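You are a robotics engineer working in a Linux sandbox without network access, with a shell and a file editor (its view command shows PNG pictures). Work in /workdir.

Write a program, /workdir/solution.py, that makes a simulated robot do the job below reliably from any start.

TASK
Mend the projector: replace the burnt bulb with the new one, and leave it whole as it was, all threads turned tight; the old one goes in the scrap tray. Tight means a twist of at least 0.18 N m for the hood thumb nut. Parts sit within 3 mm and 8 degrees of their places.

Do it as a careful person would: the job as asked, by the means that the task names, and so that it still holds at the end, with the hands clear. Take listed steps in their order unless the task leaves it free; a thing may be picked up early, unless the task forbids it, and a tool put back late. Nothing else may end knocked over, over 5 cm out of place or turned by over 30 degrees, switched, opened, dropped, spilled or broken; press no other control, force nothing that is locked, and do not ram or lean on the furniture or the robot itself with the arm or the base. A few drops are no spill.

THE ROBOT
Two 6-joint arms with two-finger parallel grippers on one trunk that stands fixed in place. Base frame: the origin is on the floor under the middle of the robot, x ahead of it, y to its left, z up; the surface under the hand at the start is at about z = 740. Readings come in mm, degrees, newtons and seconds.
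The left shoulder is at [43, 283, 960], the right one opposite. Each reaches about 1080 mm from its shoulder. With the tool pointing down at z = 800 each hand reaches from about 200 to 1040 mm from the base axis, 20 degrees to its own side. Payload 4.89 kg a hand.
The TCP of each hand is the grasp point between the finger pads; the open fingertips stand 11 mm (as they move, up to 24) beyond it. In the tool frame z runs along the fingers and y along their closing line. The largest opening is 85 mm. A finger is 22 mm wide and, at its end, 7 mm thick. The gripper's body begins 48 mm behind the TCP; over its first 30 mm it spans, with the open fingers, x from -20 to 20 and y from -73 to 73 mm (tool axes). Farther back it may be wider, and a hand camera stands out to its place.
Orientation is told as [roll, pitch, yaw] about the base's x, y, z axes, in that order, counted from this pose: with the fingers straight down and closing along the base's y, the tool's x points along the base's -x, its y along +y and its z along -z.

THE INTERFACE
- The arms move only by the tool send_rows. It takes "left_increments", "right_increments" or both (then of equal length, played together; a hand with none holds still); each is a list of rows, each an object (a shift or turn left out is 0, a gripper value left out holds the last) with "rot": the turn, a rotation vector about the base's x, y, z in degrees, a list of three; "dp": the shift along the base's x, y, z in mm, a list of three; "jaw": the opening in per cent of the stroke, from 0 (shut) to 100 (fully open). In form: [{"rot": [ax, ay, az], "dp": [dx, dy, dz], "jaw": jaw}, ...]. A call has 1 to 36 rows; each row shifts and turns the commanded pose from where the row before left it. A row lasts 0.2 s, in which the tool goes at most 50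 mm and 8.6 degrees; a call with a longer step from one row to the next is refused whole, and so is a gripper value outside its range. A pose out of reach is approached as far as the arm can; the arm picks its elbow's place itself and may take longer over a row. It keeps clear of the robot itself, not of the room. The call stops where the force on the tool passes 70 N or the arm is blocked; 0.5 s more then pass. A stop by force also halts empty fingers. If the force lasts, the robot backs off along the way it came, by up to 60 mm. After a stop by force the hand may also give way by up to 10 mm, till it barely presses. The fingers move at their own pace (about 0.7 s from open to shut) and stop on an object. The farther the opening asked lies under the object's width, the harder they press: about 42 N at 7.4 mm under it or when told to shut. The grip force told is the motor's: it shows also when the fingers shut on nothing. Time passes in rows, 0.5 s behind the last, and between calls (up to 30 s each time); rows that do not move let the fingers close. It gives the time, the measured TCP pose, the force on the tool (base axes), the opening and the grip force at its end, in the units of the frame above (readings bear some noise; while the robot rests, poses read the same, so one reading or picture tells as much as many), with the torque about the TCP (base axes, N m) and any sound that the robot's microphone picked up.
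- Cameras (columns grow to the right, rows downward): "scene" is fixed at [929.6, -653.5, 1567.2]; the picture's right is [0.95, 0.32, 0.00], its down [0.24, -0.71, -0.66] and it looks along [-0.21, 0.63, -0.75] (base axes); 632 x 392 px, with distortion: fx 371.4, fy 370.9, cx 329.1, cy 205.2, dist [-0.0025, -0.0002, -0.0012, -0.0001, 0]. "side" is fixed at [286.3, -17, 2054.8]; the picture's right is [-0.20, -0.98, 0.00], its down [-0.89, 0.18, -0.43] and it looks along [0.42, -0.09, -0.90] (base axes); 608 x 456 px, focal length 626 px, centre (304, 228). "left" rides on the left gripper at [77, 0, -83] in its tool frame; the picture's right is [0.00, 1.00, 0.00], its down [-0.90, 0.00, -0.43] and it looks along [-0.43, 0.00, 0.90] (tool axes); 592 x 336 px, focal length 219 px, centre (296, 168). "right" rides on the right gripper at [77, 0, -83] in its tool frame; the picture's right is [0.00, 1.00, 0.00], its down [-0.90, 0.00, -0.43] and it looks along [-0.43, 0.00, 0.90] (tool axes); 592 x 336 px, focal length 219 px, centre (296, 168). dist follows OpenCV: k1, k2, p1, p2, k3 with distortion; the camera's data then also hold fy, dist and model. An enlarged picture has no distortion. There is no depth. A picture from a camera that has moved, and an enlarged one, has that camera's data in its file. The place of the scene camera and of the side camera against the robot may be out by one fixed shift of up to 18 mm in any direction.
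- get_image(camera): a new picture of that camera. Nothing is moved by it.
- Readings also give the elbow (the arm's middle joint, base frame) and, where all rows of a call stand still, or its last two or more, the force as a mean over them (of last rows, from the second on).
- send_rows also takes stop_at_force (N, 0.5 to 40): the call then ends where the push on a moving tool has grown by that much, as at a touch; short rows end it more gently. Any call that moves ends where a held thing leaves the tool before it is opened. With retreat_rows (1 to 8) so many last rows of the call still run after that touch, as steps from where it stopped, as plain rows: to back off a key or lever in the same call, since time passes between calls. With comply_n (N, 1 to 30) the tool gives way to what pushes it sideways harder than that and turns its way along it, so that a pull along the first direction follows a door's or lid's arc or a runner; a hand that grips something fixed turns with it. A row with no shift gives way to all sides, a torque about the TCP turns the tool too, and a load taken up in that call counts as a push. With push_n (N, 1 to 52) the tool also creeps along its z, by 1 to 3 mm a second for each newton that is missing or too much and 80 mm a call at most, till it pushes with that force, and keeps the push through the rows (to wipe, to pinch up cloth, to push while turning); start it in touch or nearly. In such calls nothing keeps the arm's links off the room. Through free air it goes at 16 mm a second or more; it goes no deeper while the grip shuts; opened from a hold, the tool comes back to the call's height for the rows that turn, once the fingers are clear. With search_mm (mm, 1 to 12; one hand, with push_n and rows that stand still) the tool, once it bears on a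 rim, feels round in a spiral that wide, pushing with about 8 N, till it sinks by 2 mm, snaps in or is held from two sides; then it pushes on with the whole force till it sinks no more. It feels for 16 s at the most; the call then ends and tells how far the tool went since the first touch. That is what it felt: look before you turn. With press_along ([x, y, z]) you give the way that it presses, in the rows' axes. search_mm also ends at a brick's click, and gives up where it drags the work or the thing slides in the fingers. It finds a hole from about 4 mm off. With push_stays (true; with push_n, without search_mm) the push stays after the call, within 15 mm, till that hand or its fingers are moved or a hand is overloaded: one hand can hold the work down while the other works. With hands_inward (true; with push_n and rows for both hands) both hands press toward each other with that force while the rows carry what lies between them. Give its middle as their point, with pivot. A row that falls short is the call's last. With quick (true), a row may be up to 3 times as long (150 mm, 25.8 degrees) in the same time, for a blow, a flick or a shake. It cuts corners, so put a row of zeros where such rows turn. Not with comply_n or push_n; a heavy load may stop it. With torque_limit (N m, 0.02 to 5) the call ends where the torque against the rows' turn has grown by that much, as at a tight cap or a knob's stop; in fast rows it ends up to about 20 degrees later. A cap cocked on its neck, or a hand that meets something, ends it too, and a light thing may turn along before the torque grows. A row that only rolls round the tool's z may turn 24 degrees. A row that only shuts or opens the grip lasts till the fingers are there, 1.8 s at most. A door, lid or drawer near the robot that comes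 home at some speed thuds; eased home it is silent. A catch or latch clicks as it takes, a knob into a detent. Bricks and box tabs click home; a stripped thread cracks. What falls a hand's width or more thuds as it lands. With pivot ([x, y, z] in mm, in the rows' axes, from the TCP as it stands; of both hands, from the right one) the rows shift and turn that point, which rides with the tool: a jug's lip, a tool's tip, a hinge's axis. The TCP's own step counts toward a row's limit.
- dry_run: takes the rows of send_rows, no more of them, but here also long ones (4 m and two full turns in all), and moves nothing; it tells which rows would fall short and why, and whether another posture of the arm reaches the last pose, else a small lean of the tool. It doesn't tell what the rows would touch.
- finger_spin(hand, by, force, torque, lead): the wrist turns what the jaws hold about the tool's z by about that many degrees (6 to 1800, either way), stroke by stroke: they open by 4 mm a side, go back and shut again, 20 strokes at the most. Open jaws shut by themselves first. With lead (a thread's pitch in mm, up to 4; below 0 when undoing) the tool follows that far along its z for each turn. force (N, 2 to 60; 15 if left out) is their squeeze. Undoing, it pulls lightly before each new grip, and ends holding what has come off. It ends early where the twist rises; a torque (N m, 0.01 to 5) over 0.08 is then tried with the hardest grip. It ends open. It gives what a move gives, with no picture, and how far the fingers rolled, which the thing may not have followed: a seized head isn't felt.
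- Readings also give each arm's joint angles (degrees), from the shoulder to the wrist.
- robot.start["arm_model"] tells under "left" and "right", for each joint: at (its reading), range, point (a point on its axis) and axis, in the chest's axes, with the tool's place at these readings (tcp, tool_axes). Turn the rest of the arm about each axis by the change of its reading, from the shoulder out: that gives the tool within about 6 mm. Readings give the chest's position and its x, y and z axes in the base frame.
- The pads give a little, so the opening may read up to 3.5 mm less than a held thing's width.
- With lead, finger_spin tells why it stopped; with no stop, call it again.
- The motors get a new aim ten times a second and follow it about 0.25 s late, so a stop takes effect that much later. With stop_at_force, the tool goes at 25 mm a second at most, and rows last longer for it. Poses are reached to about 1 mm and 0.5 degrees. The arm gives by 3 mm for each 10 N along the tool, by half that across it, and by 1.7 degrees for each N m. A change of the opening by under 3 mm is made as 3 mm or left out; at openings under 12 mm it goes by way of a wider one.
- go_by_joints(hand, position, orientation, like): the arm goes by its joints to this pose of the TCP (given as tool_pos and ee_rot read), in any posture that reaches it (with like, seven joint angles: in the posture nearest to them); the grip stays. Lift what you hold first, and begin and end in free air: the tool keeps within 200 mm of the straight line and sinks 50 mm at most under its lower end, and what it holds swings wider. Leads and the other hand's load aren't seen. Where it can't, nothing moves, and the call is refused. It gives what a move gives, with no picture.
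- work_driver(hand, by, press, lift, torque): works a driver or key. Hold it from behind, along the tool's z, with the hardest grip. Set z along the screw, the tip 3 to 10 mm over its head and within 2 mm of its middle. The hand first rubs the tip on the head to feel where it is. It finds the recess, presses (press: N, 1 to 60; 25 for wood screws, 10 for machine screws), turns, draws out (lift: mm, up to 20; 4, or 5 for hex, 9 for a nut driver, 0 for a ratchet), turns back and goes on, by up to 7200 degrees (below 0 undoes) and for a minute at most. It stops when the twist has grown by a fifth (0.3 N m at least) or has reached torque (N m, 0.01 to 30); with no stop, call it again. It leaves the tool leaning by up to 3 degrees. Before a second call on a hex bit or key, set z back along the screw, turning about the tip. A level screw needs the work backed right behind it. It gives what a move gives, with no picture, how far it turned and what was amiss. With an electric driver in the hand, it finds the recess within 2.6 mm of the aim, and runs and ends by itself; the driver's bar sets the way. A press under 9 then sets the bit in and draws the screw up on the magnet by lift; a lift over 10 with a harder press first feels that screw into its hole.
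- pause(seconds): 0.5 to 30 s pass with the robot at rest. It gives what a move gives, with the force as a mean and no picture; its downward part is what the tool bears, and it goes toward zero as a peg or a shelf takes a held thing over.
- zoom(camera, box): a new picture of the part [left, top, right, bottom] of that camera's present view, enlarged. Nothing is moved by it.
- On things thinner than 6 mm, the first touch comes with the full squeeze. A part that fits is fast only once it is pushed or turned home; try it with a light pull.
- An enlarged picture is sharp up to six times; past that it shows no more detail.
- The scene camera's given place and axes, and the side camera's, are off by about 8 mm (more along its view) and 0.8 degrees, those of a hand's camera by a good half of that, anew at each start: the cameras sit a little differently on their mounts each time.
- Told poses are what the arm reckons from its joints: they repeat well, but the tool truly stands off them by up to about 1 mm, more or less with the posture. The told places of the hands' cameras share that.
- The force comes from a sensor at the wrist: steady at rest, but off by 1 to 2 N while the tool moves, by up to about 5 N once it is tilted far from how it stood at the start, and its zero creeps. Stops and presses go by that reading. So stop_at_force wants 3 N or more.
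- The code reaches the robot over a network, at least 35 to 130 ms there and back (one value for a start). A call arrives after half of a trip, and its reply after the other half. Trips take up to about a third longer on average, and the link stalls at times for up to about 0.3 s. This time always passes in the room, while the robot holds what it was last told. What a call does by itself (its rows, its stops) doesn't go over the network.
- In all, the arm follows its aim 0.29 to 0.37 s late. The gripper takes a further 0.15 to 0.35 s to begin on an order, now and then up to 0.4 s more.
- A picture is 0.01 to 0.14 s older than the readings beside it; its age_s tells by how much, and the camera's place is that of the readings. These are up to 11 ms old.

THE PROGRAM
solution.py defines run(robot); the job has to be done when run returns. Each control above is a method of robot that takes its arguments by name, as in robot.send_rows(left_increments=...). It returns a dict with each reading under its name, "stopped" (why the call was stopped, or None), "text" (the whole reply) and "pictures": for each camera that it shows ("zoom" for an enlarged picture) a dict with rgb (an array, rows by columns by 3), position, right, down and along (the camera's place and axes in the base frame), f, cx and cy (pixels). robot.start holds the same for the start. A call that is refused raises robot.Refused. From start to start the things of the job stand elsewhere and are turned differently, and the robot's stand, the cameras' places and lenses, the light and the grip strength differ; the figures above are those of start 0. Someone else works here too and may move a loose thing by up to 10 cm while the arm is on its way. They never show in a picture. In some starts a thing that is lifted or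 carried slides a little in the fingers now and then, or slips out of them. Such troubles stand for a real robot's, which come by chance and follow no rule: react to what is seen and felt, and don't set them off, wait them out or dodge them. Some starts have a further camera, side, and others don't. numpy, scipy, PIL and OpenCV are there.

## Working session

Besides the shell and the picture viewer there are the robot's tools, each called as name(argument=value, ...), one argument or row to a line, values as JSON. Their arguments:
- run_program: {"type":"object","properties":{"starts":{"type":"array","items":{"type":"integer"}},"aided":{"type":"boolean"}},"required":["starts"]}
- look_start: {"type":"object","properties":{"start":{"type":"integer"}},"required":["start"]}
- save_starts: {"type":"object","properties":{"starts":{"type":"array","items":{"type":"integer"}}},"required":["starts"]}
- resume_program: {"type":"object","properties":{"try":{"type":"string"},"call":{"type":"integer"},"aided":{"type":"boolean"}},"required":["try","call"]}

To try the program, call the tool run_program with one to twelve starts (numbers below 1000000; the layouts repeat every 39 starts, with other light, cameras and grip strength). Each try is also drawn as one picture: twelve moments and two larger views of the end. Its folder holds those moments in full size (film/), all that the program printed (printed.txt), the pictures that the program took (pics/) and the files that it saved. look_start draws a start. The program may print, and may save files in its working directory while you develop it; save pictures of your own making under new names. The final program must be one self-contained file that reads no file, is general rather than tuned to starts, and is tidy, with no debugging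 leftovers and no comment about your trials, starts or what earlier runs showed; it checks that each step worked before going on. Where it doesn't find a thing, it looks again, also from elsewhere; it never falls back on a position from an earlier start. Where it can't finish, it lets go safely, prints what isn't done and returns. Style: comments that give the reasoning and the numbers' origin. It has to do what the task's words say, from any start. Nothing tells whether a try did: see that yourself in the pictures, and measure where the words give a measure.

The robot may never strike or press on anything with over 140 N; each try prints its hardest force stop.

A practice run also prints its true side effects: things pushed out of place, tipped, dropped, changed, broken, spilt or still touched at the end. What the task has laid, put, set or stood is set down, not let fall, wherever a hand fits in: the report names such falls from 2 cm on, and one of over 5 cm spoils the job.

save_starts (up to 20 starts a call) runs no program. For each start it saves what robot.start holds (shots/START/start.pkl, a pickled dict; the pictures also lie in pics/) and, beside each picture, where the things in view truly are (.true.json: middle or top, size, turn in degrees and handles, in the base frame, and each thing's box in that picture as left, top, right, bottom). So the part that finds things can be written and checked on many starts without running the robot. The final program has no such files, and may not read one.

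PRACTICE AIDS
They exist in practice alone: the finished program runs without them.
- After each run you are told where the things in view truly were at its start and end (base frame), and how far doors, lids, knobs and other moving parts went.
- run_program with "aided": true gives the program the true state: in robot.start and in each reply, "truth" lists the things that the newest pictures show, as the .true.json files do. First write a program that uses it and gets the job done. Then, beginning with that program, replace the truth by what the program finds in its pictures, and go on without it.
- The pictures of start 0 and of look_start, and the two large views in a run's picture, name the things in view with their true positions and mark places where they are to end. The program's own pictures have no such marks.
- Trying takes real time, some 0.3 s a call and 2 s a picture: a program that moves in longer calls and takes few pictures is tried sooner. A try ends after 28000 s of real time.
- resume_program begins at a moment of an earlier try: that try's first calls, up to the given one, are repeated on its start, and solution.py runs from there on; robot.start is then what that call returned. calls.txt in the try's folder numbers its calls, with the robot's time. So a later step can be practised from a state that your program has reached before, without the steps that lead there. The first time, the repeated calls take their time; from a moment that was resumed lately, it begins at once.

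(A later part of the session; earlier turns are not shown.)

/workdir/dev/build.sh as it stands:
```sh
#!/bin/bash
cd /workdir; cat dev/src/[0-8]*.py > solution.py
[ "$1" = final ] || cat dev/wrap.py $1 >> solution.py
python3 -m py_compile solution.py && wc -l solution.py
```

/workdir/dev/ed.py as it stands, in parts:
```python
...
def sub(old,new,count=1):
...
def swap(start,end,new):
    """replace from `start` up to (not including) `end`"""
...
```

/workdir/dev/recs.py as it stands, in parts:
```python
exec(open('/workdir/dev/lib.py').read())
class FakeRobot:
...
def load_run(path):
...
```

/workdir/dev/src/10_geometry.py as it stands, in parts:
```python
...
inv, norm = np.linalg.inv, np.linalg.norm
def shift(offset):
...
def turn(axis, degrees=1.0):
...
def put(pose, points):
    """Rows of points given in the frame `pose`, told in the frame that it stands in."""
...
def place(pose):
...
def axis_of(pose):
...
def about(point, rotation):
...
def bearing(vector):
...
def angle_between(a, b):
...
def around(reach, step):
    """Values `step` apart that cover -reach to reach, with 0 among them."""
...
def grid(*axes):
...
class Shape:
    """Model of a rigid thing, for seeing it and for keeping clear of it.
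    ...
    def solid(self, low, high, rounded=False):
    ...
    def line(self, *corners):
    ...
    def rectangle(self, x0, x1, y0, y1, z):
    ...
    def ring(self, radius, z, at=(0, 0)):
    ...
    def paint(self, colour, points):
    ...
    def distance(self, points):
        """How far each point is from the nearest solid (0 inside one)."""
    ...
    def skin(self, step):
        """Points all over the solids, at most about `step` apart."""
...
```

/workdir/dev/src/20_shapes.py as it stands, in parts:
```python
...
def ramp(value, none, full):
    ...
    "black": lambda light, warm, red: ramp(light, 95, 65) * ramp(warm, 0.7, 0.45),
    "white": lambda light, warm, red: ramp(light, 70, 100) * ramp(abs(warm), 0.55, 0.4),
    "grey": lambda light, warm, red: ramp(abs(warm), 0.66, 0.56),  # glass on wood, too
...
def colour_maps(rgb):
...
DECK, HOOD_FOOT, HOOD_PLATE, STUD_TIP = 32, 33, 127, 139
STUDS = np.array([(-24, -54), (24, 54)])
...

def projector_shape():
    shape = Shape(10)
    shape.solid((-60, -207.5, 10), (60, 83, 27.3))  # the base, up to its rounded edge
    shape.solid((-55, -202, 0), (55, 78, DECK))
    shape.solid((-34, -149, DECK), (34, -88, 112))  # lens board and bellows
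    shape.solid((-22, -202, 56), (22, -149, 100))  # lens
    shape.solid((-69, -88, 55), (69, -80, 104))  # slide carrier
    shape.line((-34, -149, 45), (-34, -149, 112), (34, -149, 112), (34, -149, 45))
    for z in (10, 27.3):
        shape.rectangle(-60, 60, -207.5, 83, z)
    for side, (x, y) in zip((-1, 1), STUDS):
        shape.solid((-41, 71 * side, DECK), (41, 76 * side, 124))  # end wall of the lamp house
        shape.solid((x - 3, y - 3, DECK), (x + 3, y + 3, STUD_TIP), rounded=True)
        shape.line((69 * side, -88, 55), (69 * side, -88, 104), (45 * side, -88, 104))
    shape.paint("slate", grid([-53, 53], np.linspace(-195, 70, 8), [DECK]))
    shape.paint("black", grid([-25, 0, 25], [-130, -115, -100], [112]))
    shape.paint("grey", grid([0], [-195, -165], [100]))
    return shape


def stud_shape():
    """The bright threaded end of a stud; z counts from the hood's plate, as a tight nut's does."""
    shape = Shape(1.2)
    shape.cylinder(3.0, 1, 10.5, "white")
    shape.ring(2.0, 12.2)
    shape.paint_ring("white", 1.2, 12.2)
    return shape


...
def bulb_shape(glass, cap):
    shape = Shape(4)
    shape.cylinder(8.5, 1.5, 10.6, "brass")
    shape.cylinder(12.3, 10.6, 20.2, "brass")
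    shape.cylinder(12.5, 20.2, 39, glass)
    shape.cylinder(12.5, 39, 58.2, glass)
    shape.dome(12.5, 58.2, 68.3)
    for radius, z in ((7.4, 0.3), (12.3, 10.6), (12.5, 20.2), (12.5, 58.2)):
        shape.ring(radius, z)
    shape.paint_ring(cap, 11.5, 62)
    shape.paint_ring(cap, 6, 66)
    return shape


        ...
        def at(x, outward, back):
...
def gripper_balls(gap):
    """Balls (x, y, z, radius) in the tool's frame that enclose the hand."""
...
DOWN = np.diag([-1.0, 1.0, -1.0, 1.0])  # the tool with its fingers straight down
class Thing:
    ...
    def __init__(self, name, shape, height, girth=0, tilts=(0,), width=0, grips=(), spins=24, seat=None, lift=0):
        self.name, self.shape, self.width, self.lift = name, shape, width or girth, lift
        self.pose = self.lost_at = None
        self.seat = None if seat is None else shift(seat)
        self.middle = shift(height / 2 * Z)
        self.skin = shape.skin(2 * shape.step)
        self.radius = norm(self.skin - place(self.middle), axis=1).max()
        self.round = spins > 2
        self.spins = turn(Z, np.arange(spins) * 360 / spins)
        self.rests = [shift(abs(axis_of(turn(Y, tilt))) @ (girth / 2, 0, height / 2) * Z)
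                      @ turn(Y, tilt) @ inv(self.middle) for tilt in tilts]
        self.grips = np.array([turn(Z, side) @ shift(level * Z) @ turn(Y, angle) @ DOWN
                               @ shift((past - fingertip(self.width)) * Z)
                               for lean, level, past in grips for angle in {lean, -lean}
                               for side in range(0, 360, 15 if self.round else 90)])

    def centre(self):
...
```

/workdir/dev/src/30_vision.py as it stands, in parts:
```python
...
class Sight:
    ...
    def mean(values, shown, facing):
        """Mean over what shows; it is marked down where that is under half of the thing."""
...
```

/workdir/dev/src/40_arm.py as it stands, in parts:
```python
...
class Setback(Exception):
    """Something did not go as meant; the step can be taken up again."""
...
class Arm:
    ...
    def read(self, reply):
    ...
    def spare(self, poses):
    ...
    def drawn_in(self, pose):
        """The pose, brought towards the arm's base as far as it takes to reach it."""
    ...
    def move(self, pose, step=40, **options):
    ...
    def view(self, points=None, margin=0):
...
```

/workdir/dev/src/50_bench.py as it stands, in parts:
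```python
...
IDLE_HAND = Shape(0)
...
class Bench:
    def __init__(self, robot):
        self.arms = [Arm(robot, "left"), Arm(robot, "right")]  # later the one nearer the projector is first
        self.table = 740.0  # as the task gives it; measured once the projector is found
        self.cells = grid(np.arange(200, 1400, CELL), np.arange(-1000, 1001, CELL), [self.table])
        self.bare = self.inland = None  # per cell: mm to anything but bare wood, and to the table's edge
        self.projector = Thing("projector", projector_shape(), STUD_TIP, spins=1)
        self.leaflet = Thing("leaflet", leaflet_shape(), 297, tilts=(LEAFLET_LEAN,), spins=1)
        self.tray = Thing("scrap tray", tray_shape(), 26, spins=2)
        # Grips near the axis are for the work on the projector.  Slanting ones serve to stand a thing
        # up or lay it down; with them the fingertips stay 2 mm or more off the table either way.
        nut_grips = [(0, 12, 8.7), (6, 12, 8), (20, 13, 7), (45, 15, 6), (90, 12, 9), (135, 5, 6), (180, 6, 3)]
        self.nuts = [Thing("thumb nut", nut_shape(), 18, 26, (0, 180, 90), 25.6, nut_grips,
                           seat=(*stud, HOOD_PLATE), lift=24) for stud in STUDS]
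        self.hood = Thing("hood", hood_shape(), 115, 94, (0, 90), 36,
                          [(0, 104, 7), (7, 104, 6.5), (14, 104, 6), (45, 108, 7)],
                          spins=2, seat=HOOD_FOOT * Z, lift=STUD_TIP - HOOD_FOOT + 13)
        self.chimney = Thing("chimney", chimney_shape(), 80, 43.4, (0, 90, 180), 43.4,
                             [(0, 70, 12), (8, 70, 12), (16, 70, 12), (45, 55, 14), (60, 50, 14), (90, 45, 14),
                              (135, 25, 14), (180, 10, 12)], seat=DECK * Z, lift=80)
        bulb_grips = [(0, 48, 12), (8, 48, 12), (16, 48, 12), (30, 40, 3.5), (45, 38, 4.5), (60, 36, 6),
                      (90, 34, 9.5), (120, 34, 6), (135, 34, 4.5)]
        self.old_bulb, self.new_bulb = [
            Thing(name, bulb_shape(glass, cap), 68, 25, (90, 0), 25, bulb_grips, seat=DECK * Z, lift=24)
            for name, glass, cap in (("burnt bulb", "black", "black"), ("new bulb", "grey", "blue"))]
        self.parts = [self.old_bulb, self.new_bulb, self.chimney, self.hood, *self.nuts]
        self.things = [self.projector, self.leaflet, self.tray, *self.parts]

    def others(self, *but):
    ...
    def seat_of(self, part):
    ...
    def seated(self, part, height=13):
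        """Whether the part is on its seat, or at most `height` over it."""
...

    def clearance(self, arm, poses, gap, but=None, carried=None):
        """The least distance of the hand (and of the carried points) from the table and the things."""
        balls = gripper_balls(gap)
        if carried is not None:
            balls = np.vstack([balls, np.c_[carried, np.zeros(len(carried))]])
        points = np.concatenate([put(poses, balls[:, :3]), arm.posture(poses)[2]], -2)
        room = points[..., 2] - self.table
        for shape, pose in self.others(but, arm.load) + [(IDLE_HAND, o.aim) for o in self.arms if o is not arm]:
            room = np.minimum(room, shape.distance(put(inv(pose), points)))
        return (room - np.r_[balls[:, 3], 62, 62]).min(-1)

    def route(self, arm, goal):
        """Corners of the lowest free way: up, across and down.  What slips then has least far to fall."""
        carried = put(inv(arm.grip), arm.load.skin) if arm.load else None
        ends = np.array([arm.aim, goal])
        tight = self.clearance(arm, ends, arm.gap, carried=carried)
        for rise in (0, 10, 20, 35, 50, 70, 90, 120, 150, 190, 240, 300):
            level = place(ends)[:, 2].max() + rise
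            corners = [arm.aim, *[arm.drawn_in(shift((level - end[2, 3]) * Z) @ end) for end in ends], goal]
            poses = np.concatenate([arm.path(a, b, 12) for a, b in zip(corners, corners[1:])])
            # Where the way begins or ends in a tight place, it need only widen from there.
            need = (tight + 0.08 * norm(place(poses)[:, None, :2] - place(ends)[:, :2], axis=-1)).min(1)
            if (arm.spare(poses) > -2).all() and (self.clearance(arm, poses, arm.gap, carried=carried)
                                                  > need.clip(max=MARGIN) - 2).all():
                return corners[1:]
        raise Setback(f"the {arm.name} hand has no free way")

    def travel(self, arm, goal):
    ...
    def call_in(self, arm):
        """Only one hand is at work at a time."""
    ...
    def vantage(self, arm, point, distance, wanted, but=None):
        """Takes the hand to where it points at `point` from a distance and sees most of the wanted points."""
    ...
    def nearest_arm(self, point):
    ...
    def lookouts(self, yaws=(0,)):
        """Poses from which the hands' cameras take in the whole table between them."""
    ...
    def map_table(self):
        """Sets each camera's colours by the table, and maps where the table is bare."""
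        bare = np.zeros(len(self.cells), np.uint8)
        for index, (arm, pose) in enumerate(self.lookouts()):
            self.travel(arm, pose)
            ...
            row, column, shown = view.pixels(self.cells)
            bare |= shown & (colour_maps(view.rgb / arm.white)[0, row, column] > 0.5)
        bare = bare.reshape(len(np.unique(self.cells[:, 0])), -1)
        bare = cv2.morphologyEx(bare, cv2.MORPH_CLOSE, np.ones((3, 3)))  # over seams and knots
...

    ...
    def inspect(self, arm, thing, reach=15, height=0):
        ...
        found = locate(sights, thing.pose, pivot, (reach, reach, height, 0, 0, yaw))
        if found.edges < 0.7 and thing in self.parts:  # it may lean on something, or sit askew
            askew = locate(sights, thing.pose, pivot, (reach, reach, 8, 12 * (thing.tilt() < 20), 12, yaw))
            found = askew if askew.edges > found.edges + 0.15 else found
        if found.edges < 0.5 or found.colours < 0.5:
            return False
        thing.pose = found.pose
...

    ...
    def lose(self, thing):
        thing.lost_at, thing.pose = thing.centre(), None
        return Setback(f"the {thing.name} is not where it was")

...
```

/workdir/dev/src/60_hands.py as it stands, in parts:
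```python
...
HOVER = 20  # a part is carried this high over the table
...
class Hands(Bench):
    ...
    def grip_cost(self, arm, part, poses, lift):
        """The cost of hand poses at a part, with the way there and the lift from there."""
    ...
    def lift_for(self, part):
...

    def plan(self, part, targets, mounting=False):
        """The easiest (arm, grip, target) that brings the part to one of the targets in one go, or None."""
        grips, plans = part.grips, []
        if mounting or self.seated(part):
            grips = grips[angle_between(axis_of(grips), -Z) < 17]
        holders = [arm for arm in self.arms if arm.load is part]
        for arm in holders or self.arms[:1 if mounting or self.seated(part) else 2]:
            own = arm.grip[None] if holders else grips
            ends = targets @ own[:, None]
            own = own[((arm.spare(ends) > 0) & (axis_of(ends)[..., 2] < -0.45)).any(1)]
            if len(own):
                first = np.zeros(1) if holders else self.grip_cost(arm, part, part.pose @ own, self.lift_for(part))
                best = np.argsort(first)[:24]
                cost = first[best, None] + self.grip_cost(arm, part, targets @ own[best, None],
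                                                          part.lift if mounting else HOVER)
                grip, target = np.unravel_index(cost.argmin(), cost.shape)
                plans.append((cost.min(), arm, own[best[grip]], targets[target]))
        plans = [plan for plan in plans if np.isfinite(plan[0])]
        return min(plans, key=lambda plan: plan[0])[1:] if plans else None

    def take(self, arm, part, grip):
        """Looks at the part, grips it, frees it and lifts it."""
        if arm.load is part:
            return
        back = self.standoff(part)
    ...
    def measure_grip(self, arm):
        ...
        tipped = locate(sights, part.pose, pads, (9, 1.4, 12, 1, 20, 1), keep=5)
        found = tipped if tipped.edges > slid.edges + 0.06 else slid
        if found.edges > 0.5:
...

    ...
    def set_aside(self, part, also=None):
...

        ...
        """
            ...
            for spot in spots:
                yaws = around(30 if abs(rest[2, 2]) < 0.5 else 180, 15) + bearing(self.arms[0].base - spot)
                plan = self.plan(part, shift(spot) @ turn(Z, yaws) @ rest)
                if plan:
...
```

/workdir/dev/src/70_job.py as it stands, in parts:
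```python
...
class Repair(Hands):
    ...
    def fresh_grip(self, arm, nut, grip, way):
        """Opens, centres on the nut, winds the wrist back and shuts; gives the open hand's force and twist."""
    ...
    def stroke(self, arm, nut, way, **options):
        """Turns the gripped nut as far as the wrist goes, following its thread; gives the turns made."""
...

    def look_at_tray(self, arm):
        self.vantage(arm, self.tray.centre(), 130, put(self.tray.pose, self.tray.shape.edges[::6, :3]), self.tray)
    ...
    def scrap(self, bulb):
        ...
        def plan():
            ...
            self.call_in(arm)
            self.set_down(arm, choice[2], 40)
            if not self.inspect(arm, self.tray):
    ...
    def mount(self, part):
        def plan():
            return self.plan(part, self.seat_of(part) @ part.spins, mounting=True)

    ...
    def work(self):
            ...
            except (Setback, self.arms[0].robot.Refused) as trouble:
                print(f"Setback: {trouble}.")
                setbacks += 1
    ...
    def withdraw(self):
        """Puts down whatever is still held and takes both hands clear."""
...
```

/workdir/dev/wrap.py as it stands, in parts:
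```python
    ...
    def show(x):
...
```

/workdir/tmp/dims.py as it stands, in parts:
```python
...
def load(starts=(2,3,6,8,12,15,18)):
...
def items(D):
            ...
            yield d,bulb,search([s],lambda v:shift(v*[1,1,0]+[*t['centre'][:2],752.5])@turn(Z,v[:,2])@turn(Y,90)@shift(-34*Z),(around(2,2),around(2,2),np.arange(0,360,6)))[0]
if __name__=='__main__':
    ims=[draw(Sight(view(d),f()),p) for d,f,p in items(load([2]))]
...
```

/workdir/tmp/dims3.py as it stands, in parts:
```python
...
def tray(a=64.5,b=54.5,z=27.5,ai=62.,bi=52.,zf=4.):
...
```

View /workdir/tmp/show.png

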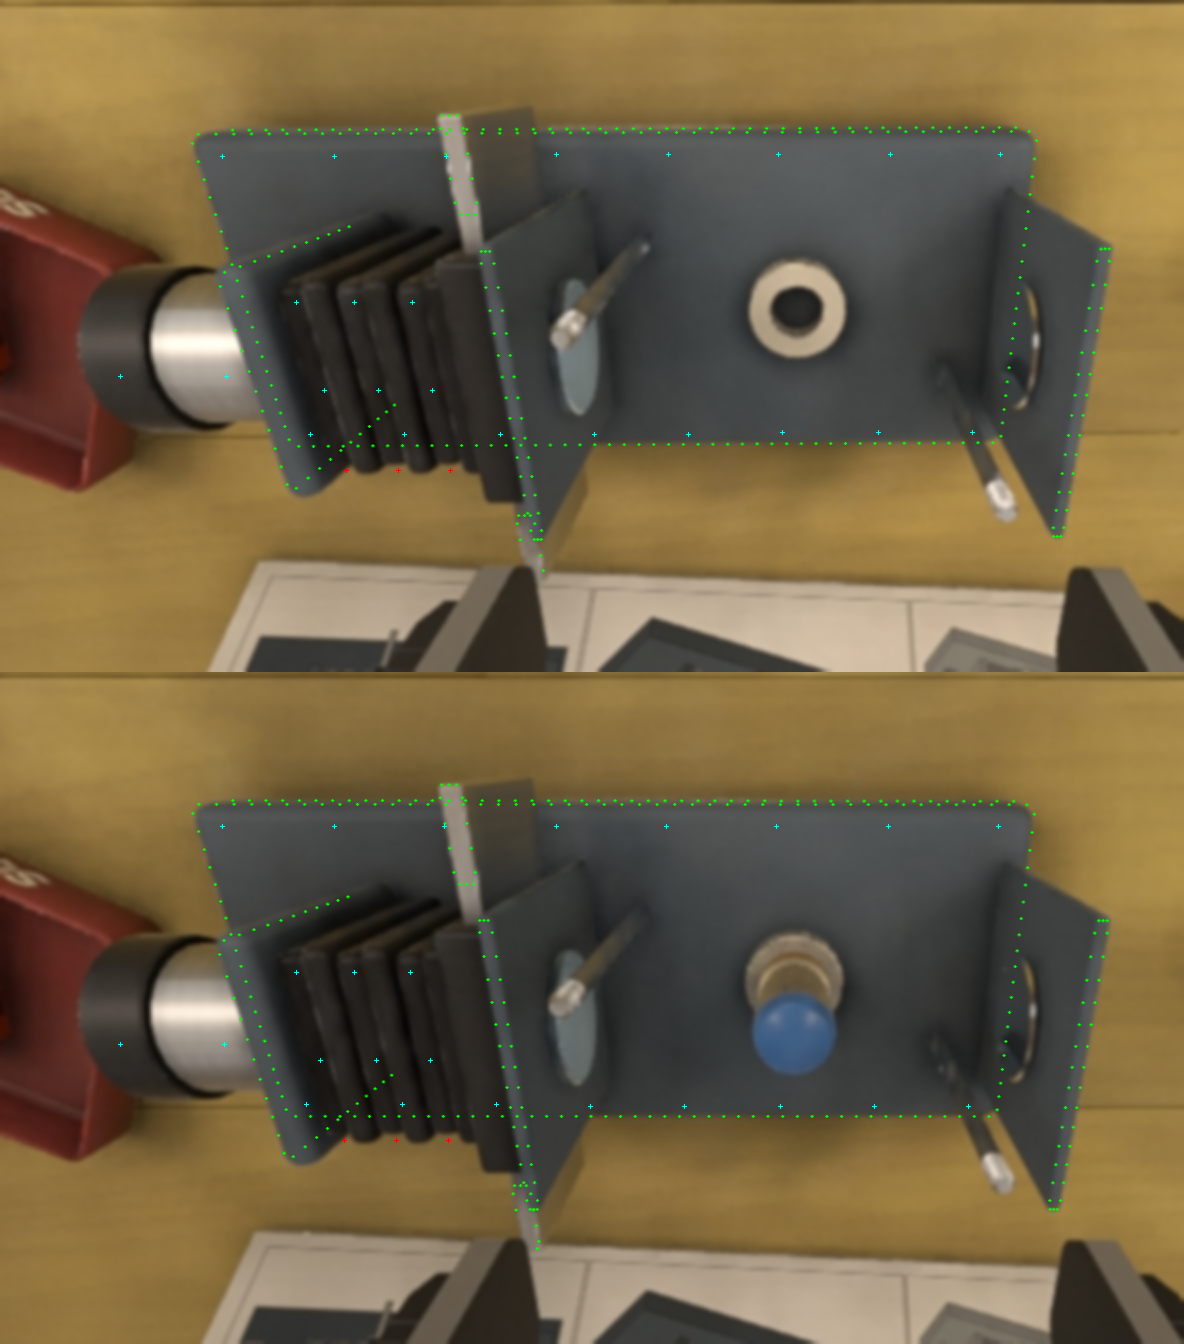

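```bash
cd /workdir && python3 - <<'EOF'
exec(open('/workdir/dev/ed.py').read())
swap('def projector_shape','def stud_shape','''def projector_shape():
    shape = Shape(10, slack=0.8)
    shape.solid((-60, -207.5, 10), (60, 83, 27.3))  # the base, up to its rounded edge
    shape.solid((-55, -202, 0), (55, 78, DECK))
    shape.solid((-33, -149, DECK), (33, -76, 111.5))  # lens board and bellows
    shape.solid((-22, -202, 56), (22, -149, 100))  # lens
    shape.solid((-70, -88, 55), (70, -82.5, 103))  # slide carrier
    shape.line((-33, -149, 45), (-33, -149, 111.5), (33, -149, 111.5), (33, -149, 45))
    for z in (10, 27.3):
        shape.rectangle(-60, 60, -207.5, 83, z)
    for side, (x, y) in zip((-1, 1), STUDS):
        wall = 75.5 * side  # an end wall of the lamp house
        shape.solid((-41, wall - 3 * side, DECK), (41, wall, 123.5))
        shape.line((-41, wall, DECK), (-41, wall, 123.5), (41, wall, 123.5), (41, wall, DECK))
        shape.solid((x - 3, y - 3, DECK), (x + 3, y + 3, STUD_TIP), rounded=True)
        shape.rectangle(40 * side, 70 * side, -88, -82.5, 103)
    shape.paint("slate", grid([-53, 53], np.linspace(-195, 70, 8), [DECK]))
    shape.paint("black", grid([-16, 0, 16], [-125, -110, -95], [112]))
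    shape.paint("grey", grid([0], [-195, -165], [100]))
    return shape


''')
sub('''    for radius, z in ((7.4, 0.3), (12.3, 10.6), (12.5, 20.2), (12.5, 58.2)):
        shape.ring(radius, z)
''','''    for radius, z in ((7.4, 0.3), (12.3, 10.6), (12.5, 20.2)):
        shape.ring(radius, z)
    if cap != glass:
        shape.ring(12.5, 58.2)
''')
sub('''    "white": lambda''','''    "soot": lambda light, warm, red: ramp(light, 95, 70) * ramp(warm, 1.1, 0.7),  # it mirrors the table
    "white": lambda''')
sub('("burnt bulb", "black", "black")','("burnt bulb", "soot", "soot")')
EOF
python3 - <<'EOF'
import json,glob,pickle
out={}
for s in range(20):
    d={}
    for f in glob.glob(f'/workdir/shots/{s}/pics/*.true.json')+glob.glob(f'/workdir/shots/{s}/*.true.json'):
        j=json.load(open(f)); j=j if isinstance(j,list) else j.get('things',j)
        for t in j:
            if 'centre' in t: d[t['name']]=(t['centre'],t['yaw'])
    out[s]=d; print(s,*[(k[:5],[int(x) for x in v[0][:2]],int(v[1])) for k,v in sorted(d.items()) if k in('lamp hood','new bulb','scrap tray','leaflet')])
pickle.dump(out,open('/workdir/tmp/layouts.pkl','wb'))
EOF
```

```text
0 ('lamp ', [830, 52], -90) ('new b', [671, -256], -125)
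1 ('lamp ', [880, 202], -90) ('new b', [752, 101], 153)
2 ('lamp ', [830, 152], -90) ('new b', [670, 15], 66) ('scrap', [858, -272], -61)
3 ('lamp ', [830, 252], -90) ('new b', [784, -122], -83)
4 ('lamp ', [880, 202], -90) ('new b', [710, -35], -171)
5 ('lamp ', [830, 102], -90) ('new b', [693, 38], -135)
6 ('lamp ', [780, 252], -90) ('new b', [712, -53], -95)
7 ('lamp ', [730, 202], -90) ('leafl', [965, 205], -80) ('new b', [534, -56], 100) ('scrap', [728, -233], -126)
8 ('lamp ', [780, 202], -90) ('new b', [673, -143], 28)
9 ('lamp ', [880, 152], -90) ('new b', [910, -94], -162)
10 ('lamp ', [730, 52], -90) ('new b', [624, -194], -84)
11 ('lamp ', [780, 52], -90) ('new b', [895, -237], 11) ('scrap', [772, -370], -68)
12 ('lamp ', [730, 152], -90) ('new b', [584, 148], -158)
13 ('lamp ', [780, 102], -90) ('new b', [891, -164], -140) ('scrap', [681, -226], -34)
14 ('lamp ', [730, 102], -90) ('new b', [570, 82], -94)
15 ('lamp ', [830, 202], -90) ('new b', [736, -68], -130)
16 ('lamp ', [780, 252], -90) ('new b', [643, 69], 178)
17 ('lamp ', [880, 102], -90) ('new b', [757, -63], -27) ('scrap', [868, -330], -89)
18 ('lamp ', [780, 152], -90) ('new b', [639, 20], 157)
19 ('lamp ', [830, 202], -90) ('new b', [694, 65], 111) ('scrap', [823, -166], 61)
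```

```bash
cd /workdir && cat > tmp/a.py <<'EOF'
exec(open('/workdir/dev/recs.py').read())
ims=[]
for p in sorted(glob.glob('runs/012_*')):
    D,job=load_run(p); n=len(np.unique(job.cells[:,0]))
    c=job.cells[job.inland>0]; print(p,c.min(0),c.max(0))
    ims.append(cv2.resize(np.dstack([(job.bare>0).reshape(n,-1)*120+job.bare.reshape(n,-1).clip(0,270)/2,(job.inland>0).reshape(n,-1)*100,0*job.bare.reshape(n,-1)]).astype('u1'),None,fx=2.5,fy=2.5,interpolation=0))
cv2.imwrite('tmp/show.png',np.hstack(ims))
EOF
python3 tmp/a.py
```

```text
runs/012_start11 [ 340. -790.  740.] [1190.  890.  740.]
runs/012_start2 [ 390. -700.  740.] [1250.  970.  740.]
runs/012_start5 [ 400. -760.  740.] [1250.  920.  740.]
```

View /workdir/tmp/show.png

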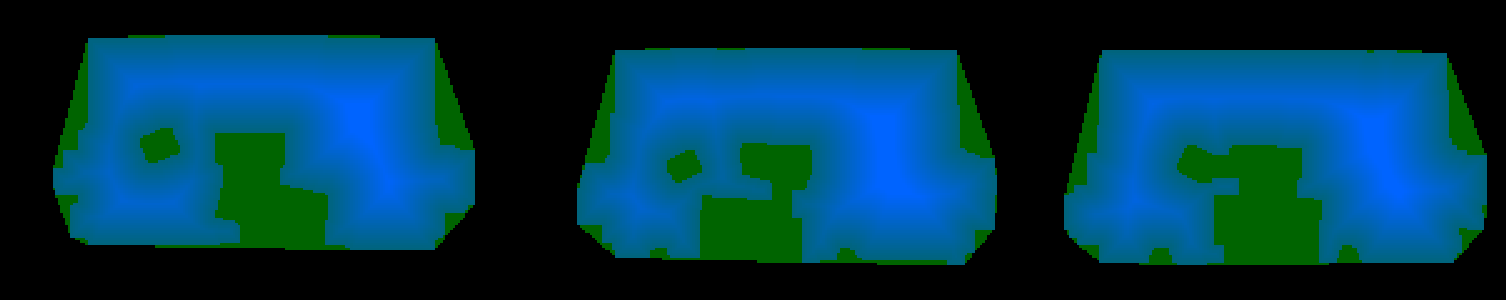

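```bash
cd /workdir && cat > dev/sim.py <<'EOF'
"""kinematic simulator: planning / routing only.  usage: sim.py first last [pslip pmove] [v]"""
exec(open('/workdir/dev/lib.py').read())
import io,contextlib,traceback
START=pickle.load(open('/workdir/runs/012_start5/data.pkl','rb'))['start']
class FakeRobot:
    class Refused(Exception): pass
    start=START
W=dict(rng=None,pslip=0,pmove=0,job=None,v=False)
def P(T): return 'None' if T is None else f"{place(T).round()} tilt{angle_between(axis_of(T),Z):.0f} b{bearing(axis_of(T)) if abs(T[2,2])<.99 else bearing(T[:3,0]):.0f}"
def drop(job,th,at,spread,keep=False):
    rng=W['rng']
    for k in range(500):
        a=rng.uniform(0,360); p=np.r_[at[:2],740]+turn(Z,a)[:3,0]*rng.uniform(0.3*keep,1)*(spread+k*(not keep))
        if keep: pose=shift((*(p-at)[:2],0))@about(at,turn(Z,rng.uniform(-25,25)))@th.pose
        else:
            rest=th.rests[0] if th is job.hood or 'bulb' in th.name else th.rests[rng.integers(2)]
            pose=shift(p)@turn(Z,rng.uniform(0,360))@rest
        pts=put(pose,th.shape.skin(6))
        if all(s.distance(put(inv(q),pts)).min()>(20 if keep else 0.5) for s,q in job.others(th)) and job.inland[norm(job.cells-p,axis=1).argmin()]>30: return pose
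    return th.pose
def follow(self,poses=(),gap=None,still=2,**stops):
    job=W['job']
    if gap is not None: self.gap=gap
    poses=np.array(poses)
    if len(poses):
        if self.spare(poses).min()<-4: print('REACH',round(self.spare(poses).min()),[f.name for f in traceback.extract_stack()[-5:-1]])
        dist=norm(place(poses[-1])-place(self.aim))
        if self.load and dist>15 and W['rng'].random()<W['pslip']*dist/300:
            self.aim=self.pose=poses[W['rng'].integers(len(poses))]; th,self.load=self.load,None; th.pose=self.pose@inv(self.grip)
            th.true=job.seat_of(th) if job.seated(th,th.lift-10) else drop(job,th,th.centre(),20 if th is job.hood else 120)
            th.pose,th.lost_at=None,place(self.pose); raise Setback(f'the {th.name} slipped to {P(th.true)}')
        self.aim=self.pose=poses[-1]
    if self.load: self.load.pose=self.pose@inv(self.grip)
    self.stopped=''; return False
Arm.follow=follow
class Sim(Repair):
    def survey(s):
        rng=W['rng']
        while True:
            x,y=rng.choice([730,780,830,880]),rng.choice([52,102,152,202,252])
            if (x,y)!=(880,52) or rng.random()<.5: break
        s.projector.pose=shift((x,y,740))
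        s.leaflet.pose=shift((x+rng.uniform(235,265),y+rng.uniform(-170,20),740))@turn(Z,rng.uniform(-12,12))@s.leaflet.rests[0]
        while True:
            t=np.array([rng.uniform(680,954),y-rng.uniform(325,480),740]); s.tray.pose=shift(t)@turn(Z,rng.uniform(0,180)); pts=put(s.tray.pose,s.tray.skin)
            if t[1]>-385 and abs(t[0]-x)<130 and all(h.distance(put(inv(q),pts)).min()>20 for h,q in s.others(s.tray)): break
        c=s.cells; s.inland=np.minimum(425-abs(c[:,0]-x+10),695-abs(c[:,1]-y+12)).clip(min=0); s.bare=s.inland.copy()
        for h,q in s.others(): s.bare=np.minimum(s.bare,h.distance(put(inv(q),c+10*Z)))
        for p in s.parts: p.pose=None if p is s.new_bulb else s.seat_of(p)
        while True:
            p=np.array([rng.uniform(max(534,x-200),910),rng.uniform(max(-256,y-380),min(148,y)),740]); pose=shift(p)@turn(Z,rng.uniform(0,360))@s.new_bulb.rests[0]
            if all(h.distance(put(inv(q)@pose,s.new_bulb.skin)).min()>25 for h,q in s.others()) and not (p[0]>x and p[1]>y-250): break
        s.new_bulb.pose=pose; s.surveyed=True
        print('layout',x,y,'tray',t[:2].round(),'bulb',p[:2].round(),round(bearing(axis_of(pose))))
        for a,(arm,pose) in zip(s.arms,s.lookouts()): a.aim=a.pose=pose
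        s.gauge()
    def gauge(s):
        tips=put(s.projector.pose,np.c_[STUDS,[STUD_TIP+8]*2]); s.vantage(s.arms[0],tips.mean(0),70,tips)
    def inspect(s,arm,th,reach=15,height=0):
        if sys._getframe(1).f_code.co_name in('take','look_at_tray') and reach>10 and not s.seated(th) and W['rng'].random()<W['pmove']:
            th.true=drop(s,th,th.centre(),100,True); print('moved',th.name,P(th.true)); return False
        return True
    def seek(s,*things):
        for t in things:
            arm=s.nearest_arm(t.lost_at); s.call_in(arm); s.travel(arm,arm.drawn_in(shift((*t.lost_at[:2],1040))@DOWN)); t.pose=t.true
    def measure_grip(s,arm): pass
    def shut(s,arm,part): arm.gap=part.width
    def lower(s,arm,target,slow):
        arm.move(shift((7*(arm.load in s.nuts and target[2,3]>800))*Z)@target@arm.grip); return 0
    def unscrew(s,arm,nut,grip):
        s.fresh_grip(arm,nut,grip,1); t=s.stroke(arm,nut,1)
        if t<.5: print('short stroke',round(t,2))
        arm.load,arm.grip=nut,grip
    def screw_on(s,arm,nut,grip):
        arm.load,nut.pose=None,s.seat_of(nut); t=s.stroke(arm,nut,-1)
        if t<.5: print('short stroke',round(t,2))
        return True
    def pull_out(s,arm): pass
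    def press_home(s,arm): return True
    def take(s,arm,part,grip):
        W['n']+=1
        if W['v']: print('take',arm.name,part.name,P(part.pose),'grip',round(angle_between(axis_of(grip),-Z)))
        super().take(arm,part,grip)
    def set_down(s,arm,target,*a):
        if W['v']: print('  set_down',P(target))
        super().set_down(arm,target,*a)
def one(seed):
    W['rng']=np.random.default_rng(seed); W['n']=0; job=W['job']=Sim(FakeRobot()); out=io.StringIO(); t0=time.process_time()
    with contextlib.redirect_stdout(out):
        try: job.work(); job.withdraw()
        except Exception: traceback.print_exc(file=out)
    return seed,len(job.finished)==6,W['n'],time.process_time()-t0,out.getvalue()
if __name__=='__main__':
    import multiprocessing as mp
    a=sys.argv[1:]; W['v']='v' in a; a=[x for x in a if x!='v']
    if len(a)>2: W['pslip'],W['pmove']=float(a[2]),float(a[3])
    R=mp.Pool(2).map(one,range(int(a[0]),int(a[1])),1)
    for seed,ok,n,t,out in R:
        lines=out.strip().split('\n'); odd=[l for l in lines[1:] if not any(k in l for k in('slipped','moved','not where'))]
        if W['v']: print(seed,ok,n,out)
        elif not ok or odd: print(seed,'ok' if ok else 'FAIL',n,lines[0][7:],'|',' | '.join(dict.fromkeys(odd if ok else lines[1:]))[-260:].replace('Setback: ',''))
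    print('ok',sum(r[1] for r in R),'of',len(R),'takes',np.bincount([r[2] for r in R])[10:],'cpu',np.mean([r[3] for r in R]).round(1))
EOF
python3 - <<'EOF'
exec(open('/workdir/dev/ed.py').read())
sub('''        bare = np.zeros(len(self.cells), np.uint8)
''','''        votes = np.zeros(len(self.cells))
''')
sub('''            bare |= shown & (colour_maps(view.rgb / arm.white)[0, row, column] > 0.5)
        bare = bare.reshape(len(np.unique(self.cells[:, 0])), -1)''','''            votes += shown * (colour_maps(view.rgb / arm.white)[0, row, column] - 0.45)
        bare = (votes > 0).astype(np.uint8).reshape(len(np.unique(self.cells[:, 0])), -1)''')
EOF
export OMP_NUM_THREADS=1 OPENBLAS_NUM_THREADS=1; time python3 dev/sim.py 0 60
```

```text
0 FAIL 49 880 202 tray [ 903. -264.] bulb [688.  60.] 63 | 
1 FAIL 49 780 152 tray [ 765. -239.] bulb [ 840. -114.] 163 | 
2 FAIL 49 880 102 tray [ 844. -336.] bulb [ 693. -158.] -123 | 
3 ok 12 880 52 tray [ 799. -347.] bulb [ 849. -221.] 141 | REACH -4 ['take', 'take', 'rise', 'move'] | short stroke 0.46 | short stroke 0.47
4 FAIL 49 830 252 tray [ 846. -131.] bulb [679. 113.] -164 | 
5 FAIL 49 830 252 tray [ 859. -109.] bulb [647.  25.] 98 | 
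6 FAIL 49 780 152 tray [ 770. -278.] bulb [597.  92.] 3 | 
8 FAIL 49 830 102 tray [ 918. -284.] bulb [ 734. -218.] 172 | 
9 FAIL 49 780 252 tray [ 876. -215.] bulb [ 740. -110.] 2 | 
11 FAIL 49 730 52 tray [ 781. -352.] bulb [ 638. -214.] -76 | 
14 FAIL 49 730 252 tray [ 856. -158.] bulb [803.   1.] -154 | 
18 FAIL 49 880 102 tray [ 946. -310.] bulb [752.   8.] -33 | 
21 FAIL 49 780 202 tray [ 853. -275.] bulb [617. 134.] -117 | 
22 FAIL 49 880 102 tray [ 806. -376.] bulb [ 873. -238.] -160 | 
23 FAIL 49 730 202 tray [ 859. -255.] bulb [690. -64.] 23 | 
24 FAIL 49 780 102 tray [ 835. -311.] bulb [609.  10.] -65 | 
25 FAIL 49 830 52 tray [ 895. -296.] bulb [ 714. -132.] 68 | 
26 FAIL 49 880 152 tray [ 903. -258.] bulb [719. -20.] 63 | 
27 FAIL 49 730 202 tray [ 735. -168.] bulb [545. -66.] -83 | 
29 FAIL 49 730 152 tray [ 745. -295.] bulb [604.  89.] 152 | 
32 FAIL 49 780 102 tray [ 806. -272.] bulb [ 593. -173.] -141 | 
33 FAIL 6 880 152 tray [ 841. -229.] bulb [ 896. -116.] -24 | no hand can get at the new bulb.
34 FAIL 49 730 52 tray [ 840. -276.] bulb [ 595. -105.] -21 | 
35 FAIL 49 730 102 tray [ 707. -223.] bulb [ 840. -198.] -8 | 
36 FAIL 49 780 52 tray [ 867. -352.] bulb [ 645. -107.] 97 | 
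37 FAIL 49 730 202 tray [ 767. -193.] bulb [ 558. -118.] 39 | 
38 FAIL 49 730 152 tray [ 816. -241.] bulb [ 585. -200.] -95 | 
40 FAIL 49 830 202 tray [ 869. -266.] bulb [725.  18.] -97 | 
41 FAIL 49 830 252 tray [ 913. -127.] bulb [799. -34.] -136 | 
42 FAIL 49 730 202 tray [ 706. -274.] bulb [ 830. -136.] 162 | 
43 FAIL 49 830 202 tray [ 841. -158.] bulb [704. -41.] 162 | 
44 FAIL 49 830 52 tray [ 773. -378.] bulb [ 685. -200.] -56 | 
46 FAIL 49 830 252 tray [ 893. -152.] bulb [645.  74.] -82 | 
47 FAIL 49 730 202 tray [ 765. -234.] bulb [607.  21.] 22 | 
48 FAIL 49 730 102 tray [ 859. -357.] bulb [ 574. -225.] 171 | 
49 FAIL 49 730 102 tray [ 685. -245.] bulb [549.  49.] 142 | 
51 FAIL 49 780 252 tray [ 738. -137.] bulb [740. -30.] -158 | 
53 FAIL 49 880 102 tray [ 904. -330.] bulb [698.  32.] 135 | 
54 FAIL 49 780 102 tray [ 704. -294.] bulb [622.  76.] -25 | 
56 FAIL 49 780 202 tray [ 829. -160.] bulb [590.  15.] -44 | 
57 FAIL 49 730 202 tray [ 788. -147.] bulb [605. -21.] -18 | 
58 FAIL 6 830 102 tray [ 718. -305.] bulb [ 780. -159.] -18 | no hand can get at the new bulb.
59 FAIL 49 880 152 tray [ 947. -189.] bulb [ 736. -187.] 125 | 
ok 18 of 60 takes [ 0  0 10  8  0  0  0  0  0  0  0  0  0  0  0  0  0  0  0  0  0  0  0  0  0  0  0  0  0  0  0  0  0  0  0  0  0  0  0 40] cpu 16.2
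real	8m30.977s
user	15m9.157s
sys	1m8.889s
```

```bash
cd /workdir && python3 - <<'EOF'
exec(open('/workdir/dev/ed.py').read())
sub('''                               for side in range(0, 360, 15 if self.round else 90)])''','''                               for side in ((0,) if self.round else (0, 90))])''')
swap('    def plan(self, part, targets','    def take(','''    def plan(self, part, targets, mounting=False):
        """The easiest (arm, grip, target) that brings the part to one of the targets in one go, or None.

        As the part looks the same at all its spins, each end of the move has its own choice of them.
        """
        grips, best, choice = part.grips, np.inf, None
        holders, arms = [arm for arm in self.arms if arm.load is part], self.arms
        if mounting or self.seated(part):
            grips, arms = grips[angle_between(axis_of(grips), -Z) < 17], arms[:1]
        targets = np.vstack(targets[:, None] @ part.spins)
        for arm in holders or arms:
            for grip in [arm.grip] if holders else grips:
                first = (np.zeros(1) if holders else
                         self.grip_cost(arm, part, part.pose @ part.spins @ grip, self.lift_for(part)))
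                # Seen end on, a part's tilt in the fingers can't be told.
                first += 3 * (abs(angle_between(place(grip @ arm.mount) - place(part.middle), Z) - 90) > 70)
                if first.min() < best:
                    total = first.min() + self.grip_cost(arm, part, targets @ grip, part.lift if mounting else HOVER)
                    if total.min() < best:
                        spin = part.spins[first.argmin()]
                        best, choice = total.min(), (arm, spin @ grip, targets[total.argmin()] @ inv(spin))
        return choice

''')
sub('''self.plan(part, self.seat_of(part) @ part.spins, mounting=True)''','''self.plan(part, self.seat_of(part)[None], mounting=True)''')
sub('''                yaws = around(30 if abs(rest[2, 2]) < 0.5 else 180, 15) + bearing(self.arms[0].base - spot)
''','''                spread = 30 if abs(rest[2, 2]) < 0.5 else 0 if part.round else 90
                yaws = around(spread, 15) + bearing(self.arms[0].base - spot)
''')
EOF
sed -i 's/^        W\[.n.\]+=1$/        W["n"]+=1\n        if W["n"]>(22 if not W["pslip"] else 45): raise RuntimeError("loop "+part.name)/' dev/sim.py
export OMP_NUM_THREADS=1 OPENBLAS_NUM_THREADS=1; time python3 dev/sim.py 0 80
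```

```text
0 FAIL 23 880 202 tray [ 903. -264.] bulb [688.  60.] 63 | ^^^^^^^ |   File "/workdir/dev/sim.py", line 82, in take |     if W["n"]>(22 if not W["pslip"] else 45): raise RuntimeError("loop "+part.name) |                                               ^^^^^^^^^^^^^^^^^^^^^^^^^^^^^^^^^^^^^ | RuntimeError: loop burnt bulb
1 FAIL 6 780 152 tray [ 765. -239.] bulb [ 840. -114.] 163 | no hand can get at the new bulb.
2 FAIL 23 880 102 tray [ 844. -336.] bulb [ 693. -158.] -123 | ^^^^^^^ |   File "/workdir/dev/sim.py", line 82, in take |     if W["n"]>(22 if not W["pslip"] else 45): raise RuntimeError("loop "+part.name) |                                               ^^^^^^^^^^^^^^^^^^^^^^^^^^^^^^^^^^^^^ | RuntimeError: loop burnt bulb
3 ok 12 880 52 tray [ 799. -347.] bulb [ 849. -221.] 141 | REACH -4 ['take', 'take', 'rise', 'move'] | short stroke 0.46 | short stroke 0.47
8 FAIL 23 830 102 tray [ 918. -284.] bulb [ 734. -218.] 172 | ^^^^^^^ |   File "/workdir/dev/sim.py", line 82, in take |     if W["n"]>(22 if not W["pslip"] else 45): raise RuntimeError("loop "+part.name) |                                               ^^^^^^^^^^^^^^^^^^^^^^^^^^^^^^^^^^^^^ | RuntimeError: loop burnt bulb
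11 FAIL 23 730 52 tray [ 781. -352.] bulb [ 638. -214.] -76 | ^^^^^^^ |   File "/workdir/dev/sim.py", line 82, in take |     if W["n"]>(22 if not W["pslip"] else 45): raise RuntimeError("loop "+part.name) |                                               ^^^^^^^^^^^^^^^^^^^^^^^^^^^^^^^^^^^^^ | RuntimeError: loop burnt bulb
18 FAIL 23 880 102 tray [ 946. -310.] bulb [752.   8.] -33 | ^^^^^^^ |   File "/workdir/dev/sim.py", line 82, in take |     if W["n"]>(22 if not W["pslip"] else 45): raise RuntimeError("loop "+part.name) |                                               ^^^^^^^^^^^^^^^^^^^^^^^^^^^^^^^^^^^^^ | RuntimeError: loop burnt bulb
22 FAIL 23 880 102 tray [ 806. -376.] bulb [ 873. -238.] -160 | ^^^^^^^ |   File "/workdir/dev/sim.py", line 82, in take |     if W["n"]>(22 if not W["pslip"] else 45): raise RuntimeError("loop "+part.name) |                                               ^^^^^^^^^^^^^^^^^^^^^^^^^^^^^^^^^^^^^ | RuntimeError: loop burnt bulb
24 FAIL 23 780 102 tray [ 835. -311.] bulb [609.  10.] -65 | ^^^^^^^ |   File "/workdir/dev/sim.py", line 82, in take |     if W["n"]>(22 if not W["pslip"] else 45): raise RuntimeError("loop "+part.name) |                                               ^^^^^^^^^^^^^^^^^^^^^^^^^^^^^^^^^^^^^ | RuntimeError: loop burnt bulb
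25 FAIL 23 830 52 tray [ 895. -296.] bulb [ 714. -132.] 68 | ^^^^^^^ |   File "/workdir/dev/sim.py", line 82, in take |     if W["n"]>(22 if not W["pslip"] else 45): raise RuntimeError("loop "+part.name) |                                               ^^^^^^^^^^^^^^^^^^^^^^^^^^^^^^^^^^^^^ | RuntimeError: loop burnt bulb
26 FAIL 23 880 152 tray [ 903. -258.] bulb [719. -20.] 63 | ^^^^^^^ |   File "/workdir/dev/sim.py", line 82, in take |     if W["n"]>(22 if not W["pslip"] else 45): raise RuntimeError("loop "+part.name) |                                               ^^^^^^^^^^^^^^^^^^^^^^^^^^^^^^^^^^^^^ | RuntimeError: loop burnt bulb
33 FAIL 6 880 152 tray [ 841. -229.] bulb [ 896. -116.] -24 | no hand can get at the new bulb.
34 FAIL 23 730 52 tray [ 840. -276.] bulb [ 595. -105.] -21 | ^^^^^^^ |   File "/workdir/dev/sim.py", line 82, in take |     if W["n"]>(22 if not W["pslip"] else 45): raise RuntimeError("loop "+part.name) |                                               ^^^^^^^^^^^^^^^^^^^^^^^^^^^^^^^^^^^^^ | RuntimeError: loop burnt bulb
36 FAIL 23 780 52 tray [ 867. -352.] bulb [ 645. -107.] 97 | ^^^^^^^ |   File "/workdir/dev/sim.py", line 82, in take |     if W["n"]>(22 if not W["pslip"] else 45): raise RuntimeError("loop "+part.name) |                                               ^^^^^^^^^^^^^^^^^^^^^^^^^^^^^^^^^^^^^ | RuntimeError: loop burnt bulb
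38 FAIL 23 730 152 tray [ 816. -241.] bulb [ 585. -200.] -95 | ^^^^^^^^^ |   File "/workdir/dev/sim.py", line 82, in take |     if W["n"]>(22 if not W["pslip"] else 45): raise RuntimeError("loop "+part.name) |                                               ^^^^^^^^^^^^^^^^^^^^^^^^^^^^^^^^^^^^^ | RuntimeError: loop new bulb
48 FAIL 23 730 102 tray [ 859. -357.] bulb [ 574. -225.] 171 | ^^^^^^^ |   File "/workdir/dev/sim.py", line 82, in take |     if W["n"]>(22 if not W["pslip"] else 45): raise RuntimeError("loop "+part.name) |                                               ^^^^^^^^^^^^^^^^^^^^^^^^^^^^^^^^^^^^^ | RuntimeError: loop burnt bulb
53 FAIL 23 880 102 tray [ 904. -330.] bulb [698.  32.] 135 | ^^^^^^^ |   File "/workdir/dev/sim.py", line 82, in take |     if W["n"]>(22 if not W["pslip"] else 45): raise RuntimeError("loop "+part.name) |                                               ^^^^^^^^^^^^^^^^^^^^^^^^^^^^^^^^^^^^^ | RuntimeError: loop burnt bulb
58 FAIL 6 830 102 tray [ 718. -305.] bulb [ 780. -159.] -18 | no hand can get at the new bulb.
59 FAIL 23 880 152 tray [ 947. -189.] bulb [ 736. -187.] 125 | ^^^^^^^ |   File "/workdir/dev/sim.py", line 82, in take |     if W["n"]>(22 if not W["pslip"] else 45): raise RuntimeError("loop "+part.name) |                                               ^^^^^^^^^^^^^^^^^^^^^^^^^^^^^^^^^^^^^ | RuntimeError: loop burnt bulb
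61 FAIL 23 780 102 tray [ 799. -378.] bulb [ 893. -187.] -113 | ^^^^^^^ |   File "/workdir/dev/sim.py", line 82, in take |     if W["n"]>(22 if not W["pslip"] else 45): raise RuntimeError("loop "+part.name) |                                               ^^^^^^^^^^^^^^^^^^^^^^^^^^^^^^^^^^^^^ | RuntimeError: loop burnt bulb
62 FAIL 23 780 202 tray [ 870. -267.] bulb [ 682. -139.] 158 | ^^^^^^^ |   File "/workdir/dev/sim.py", line 82, in take |     if W["n"]>(22 if not W["pslip"] else 45): raise RuntimeError("loop "+part.name) |                                               ^^^^^^^^^^^^^^^^^^^^^^^^^^^^^^^^^^^^^ | RuntimeError: loop burnt bulb
70 FAIL 23 830 102 tray [ 883. -294.] bulb [631.  25.] 84 | ^^^^^^^ |   File "/workdir/dev/sim.py", line 82, in take |     if W["n"]>(22 if not W["pslip"] else 45): raise RuntimeError("loop "+part.name) |                                               ^^^^^^^^^^^^^^^^^^^^^^^^^^^^^^^^^^^^^ | RuntimeError: loop burnt bulb
71 FAIL 23 880 102 tray [ 901. -281.] bulb [ 717. -133.] 73 | ^^^^^^^ |   File "/workdir/dev/sim.py", line 82, in take |     if W["n"]>(22 if not W["pslip"] else 45): raise RuntimeError("loop "+part.name) |                                               ^^^^^^^^^^^^^^^^^^^^^^^^^^^^^^^^^^^^^ | RuntimeError: loop burnt bulb
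75 FAIL 23 830 102 tray [ 936. -339.] bulb [669.  97.] -2 | ^^^^^^^ |   File "/workdir/dev/sim.py", line 82, in take |     if W["n"]>(22 if not W["pslip"] else 45): raise RuntimeError("loop "+part.name) |                                               ^^^^^^^^^^^^^^^^^^^^^^^^^^^^^^^^^^^^^ | RuntimeError: loop burnt bulb
ok 57 of 80 takes [ 0  0 31 25  1  0  0  0  0  0  0  0  0 20] cpu 3.4
real	2m18.505s
user	4m27.267s
sys	0m4.846s
```

```bash
cd /workdir && python3 - <<'EOF'
exec(open('/workdir/dev/ed.py').read())
sub('''    def clearance(self, arm, poses, gap, but=None, carried=None):
        """The least distance of the hand (and of the carried points) from the table and the things."""
        balls = gripper_balls(gap)
        if carried is not None:
            balls = np.vstack([balls, np.c_[carried, np.zeros(len(carried))]])
''','''    def clearance(self, arm, poses, gap, but=None, now=False):
        """The hand's least distance from the table and the things; `now` heeds its load and the other hand."""
        balls, obstacles = gripper_balls(gap), self.others(but, arm.load)
        if now:
            obstacles += [(IDLE_HAND, other.aim) for other in self.arms if other is not arm]
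        if now and arm.load:
            balls = np.vstack([balls, np.pad(put(inv(arm.grip), arm.load.skin), ((0, 0), (0, 1)))])
''')
sub('''self.others(but, arm.load) + [(IDLE_HAND, o.aim) for o in self.arms if o is not arm]:''','obstacles:')
sub('''        carried = put(inv(arm.grip), arm.load.skin) if arm.load else None
''','')
sub('carried=carried','now=True',2)
EOF
sed -i "s/except Exception: traceback.print_exc(file=out)/except RuntimeError as e: print(e)\n        except Exception: traceback.print_exc(file=out)/; s/\[-260:\]/[-170:]/" dev/sim.py
export OMP_NUM_THREADS=1 OPENBLAS_NUM_THREADS=1; time python3 dev/sim.py 0 200 | tail -25
```

```text
3 ok 12 880 52 tray [ 799. -347.] bulb [ 849. -221.] 141 | REACH -4 ['take', 'take', 'rise', 'move'] | short stroke 0.46 | short stroke 0.47
136 ok 13 880 52 tray [ 842. -370.] bulb [743. -55.] 63 | REACH -4 ['take', 'take', 'rise', 'move'] | short stroke 0.46 | short stroke 0.47
155 FAIL 23 730 102 tray [ 748. -335.] bulb [ 599. -109.] 76 | loop new bulb
156 ok 12 880 52 tray [ 796. -293.] bulb [741. -11.] 137 | REACH -4 ['take', 'take', 'rise', 'move'] | short stroke 0.46 | short stroke 0.47
182 ok 13 880 52 tray [ 760. -362.] bulb [741. -18.] -57 | REACH -4 ['take', 'take', 'rise', 'move'] | short stroke 0.46 | short stroke 0.47
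ok 199 of 200 takes [  0   0 134  50  15   0   0   0   0   0   0   0   0   1] cpu 2.7
real	4m35.084s
user	8m47.006s
sys	0m10.547s
```

```bash
cd /workdir && python3 - <<'EOF'
exec(open('/workdir/dev/ed.py').read())
sub('''        if found.edges < 0.7 and thing in self.parts:''','''        if found.edges < 0.6 and found.colours > 0.3 and thing in self.parts:''')
sub('''askew if askew.edges > found.edges + 0.15 else found''','''askew if askew.edges > 0.75 else found''')
sub('''        if found.edges < 0.5 or found.colours < 0.5:
            return False''','''        if found.edges < 0.55 or found.colours < 0.35:
            return False''')
sub('tipped.edges > slid.edges + 0.06','tipped.edges > slid.edges + 0.1')
EOF
dev/build.sh
```

```text
1619 solution.py
```

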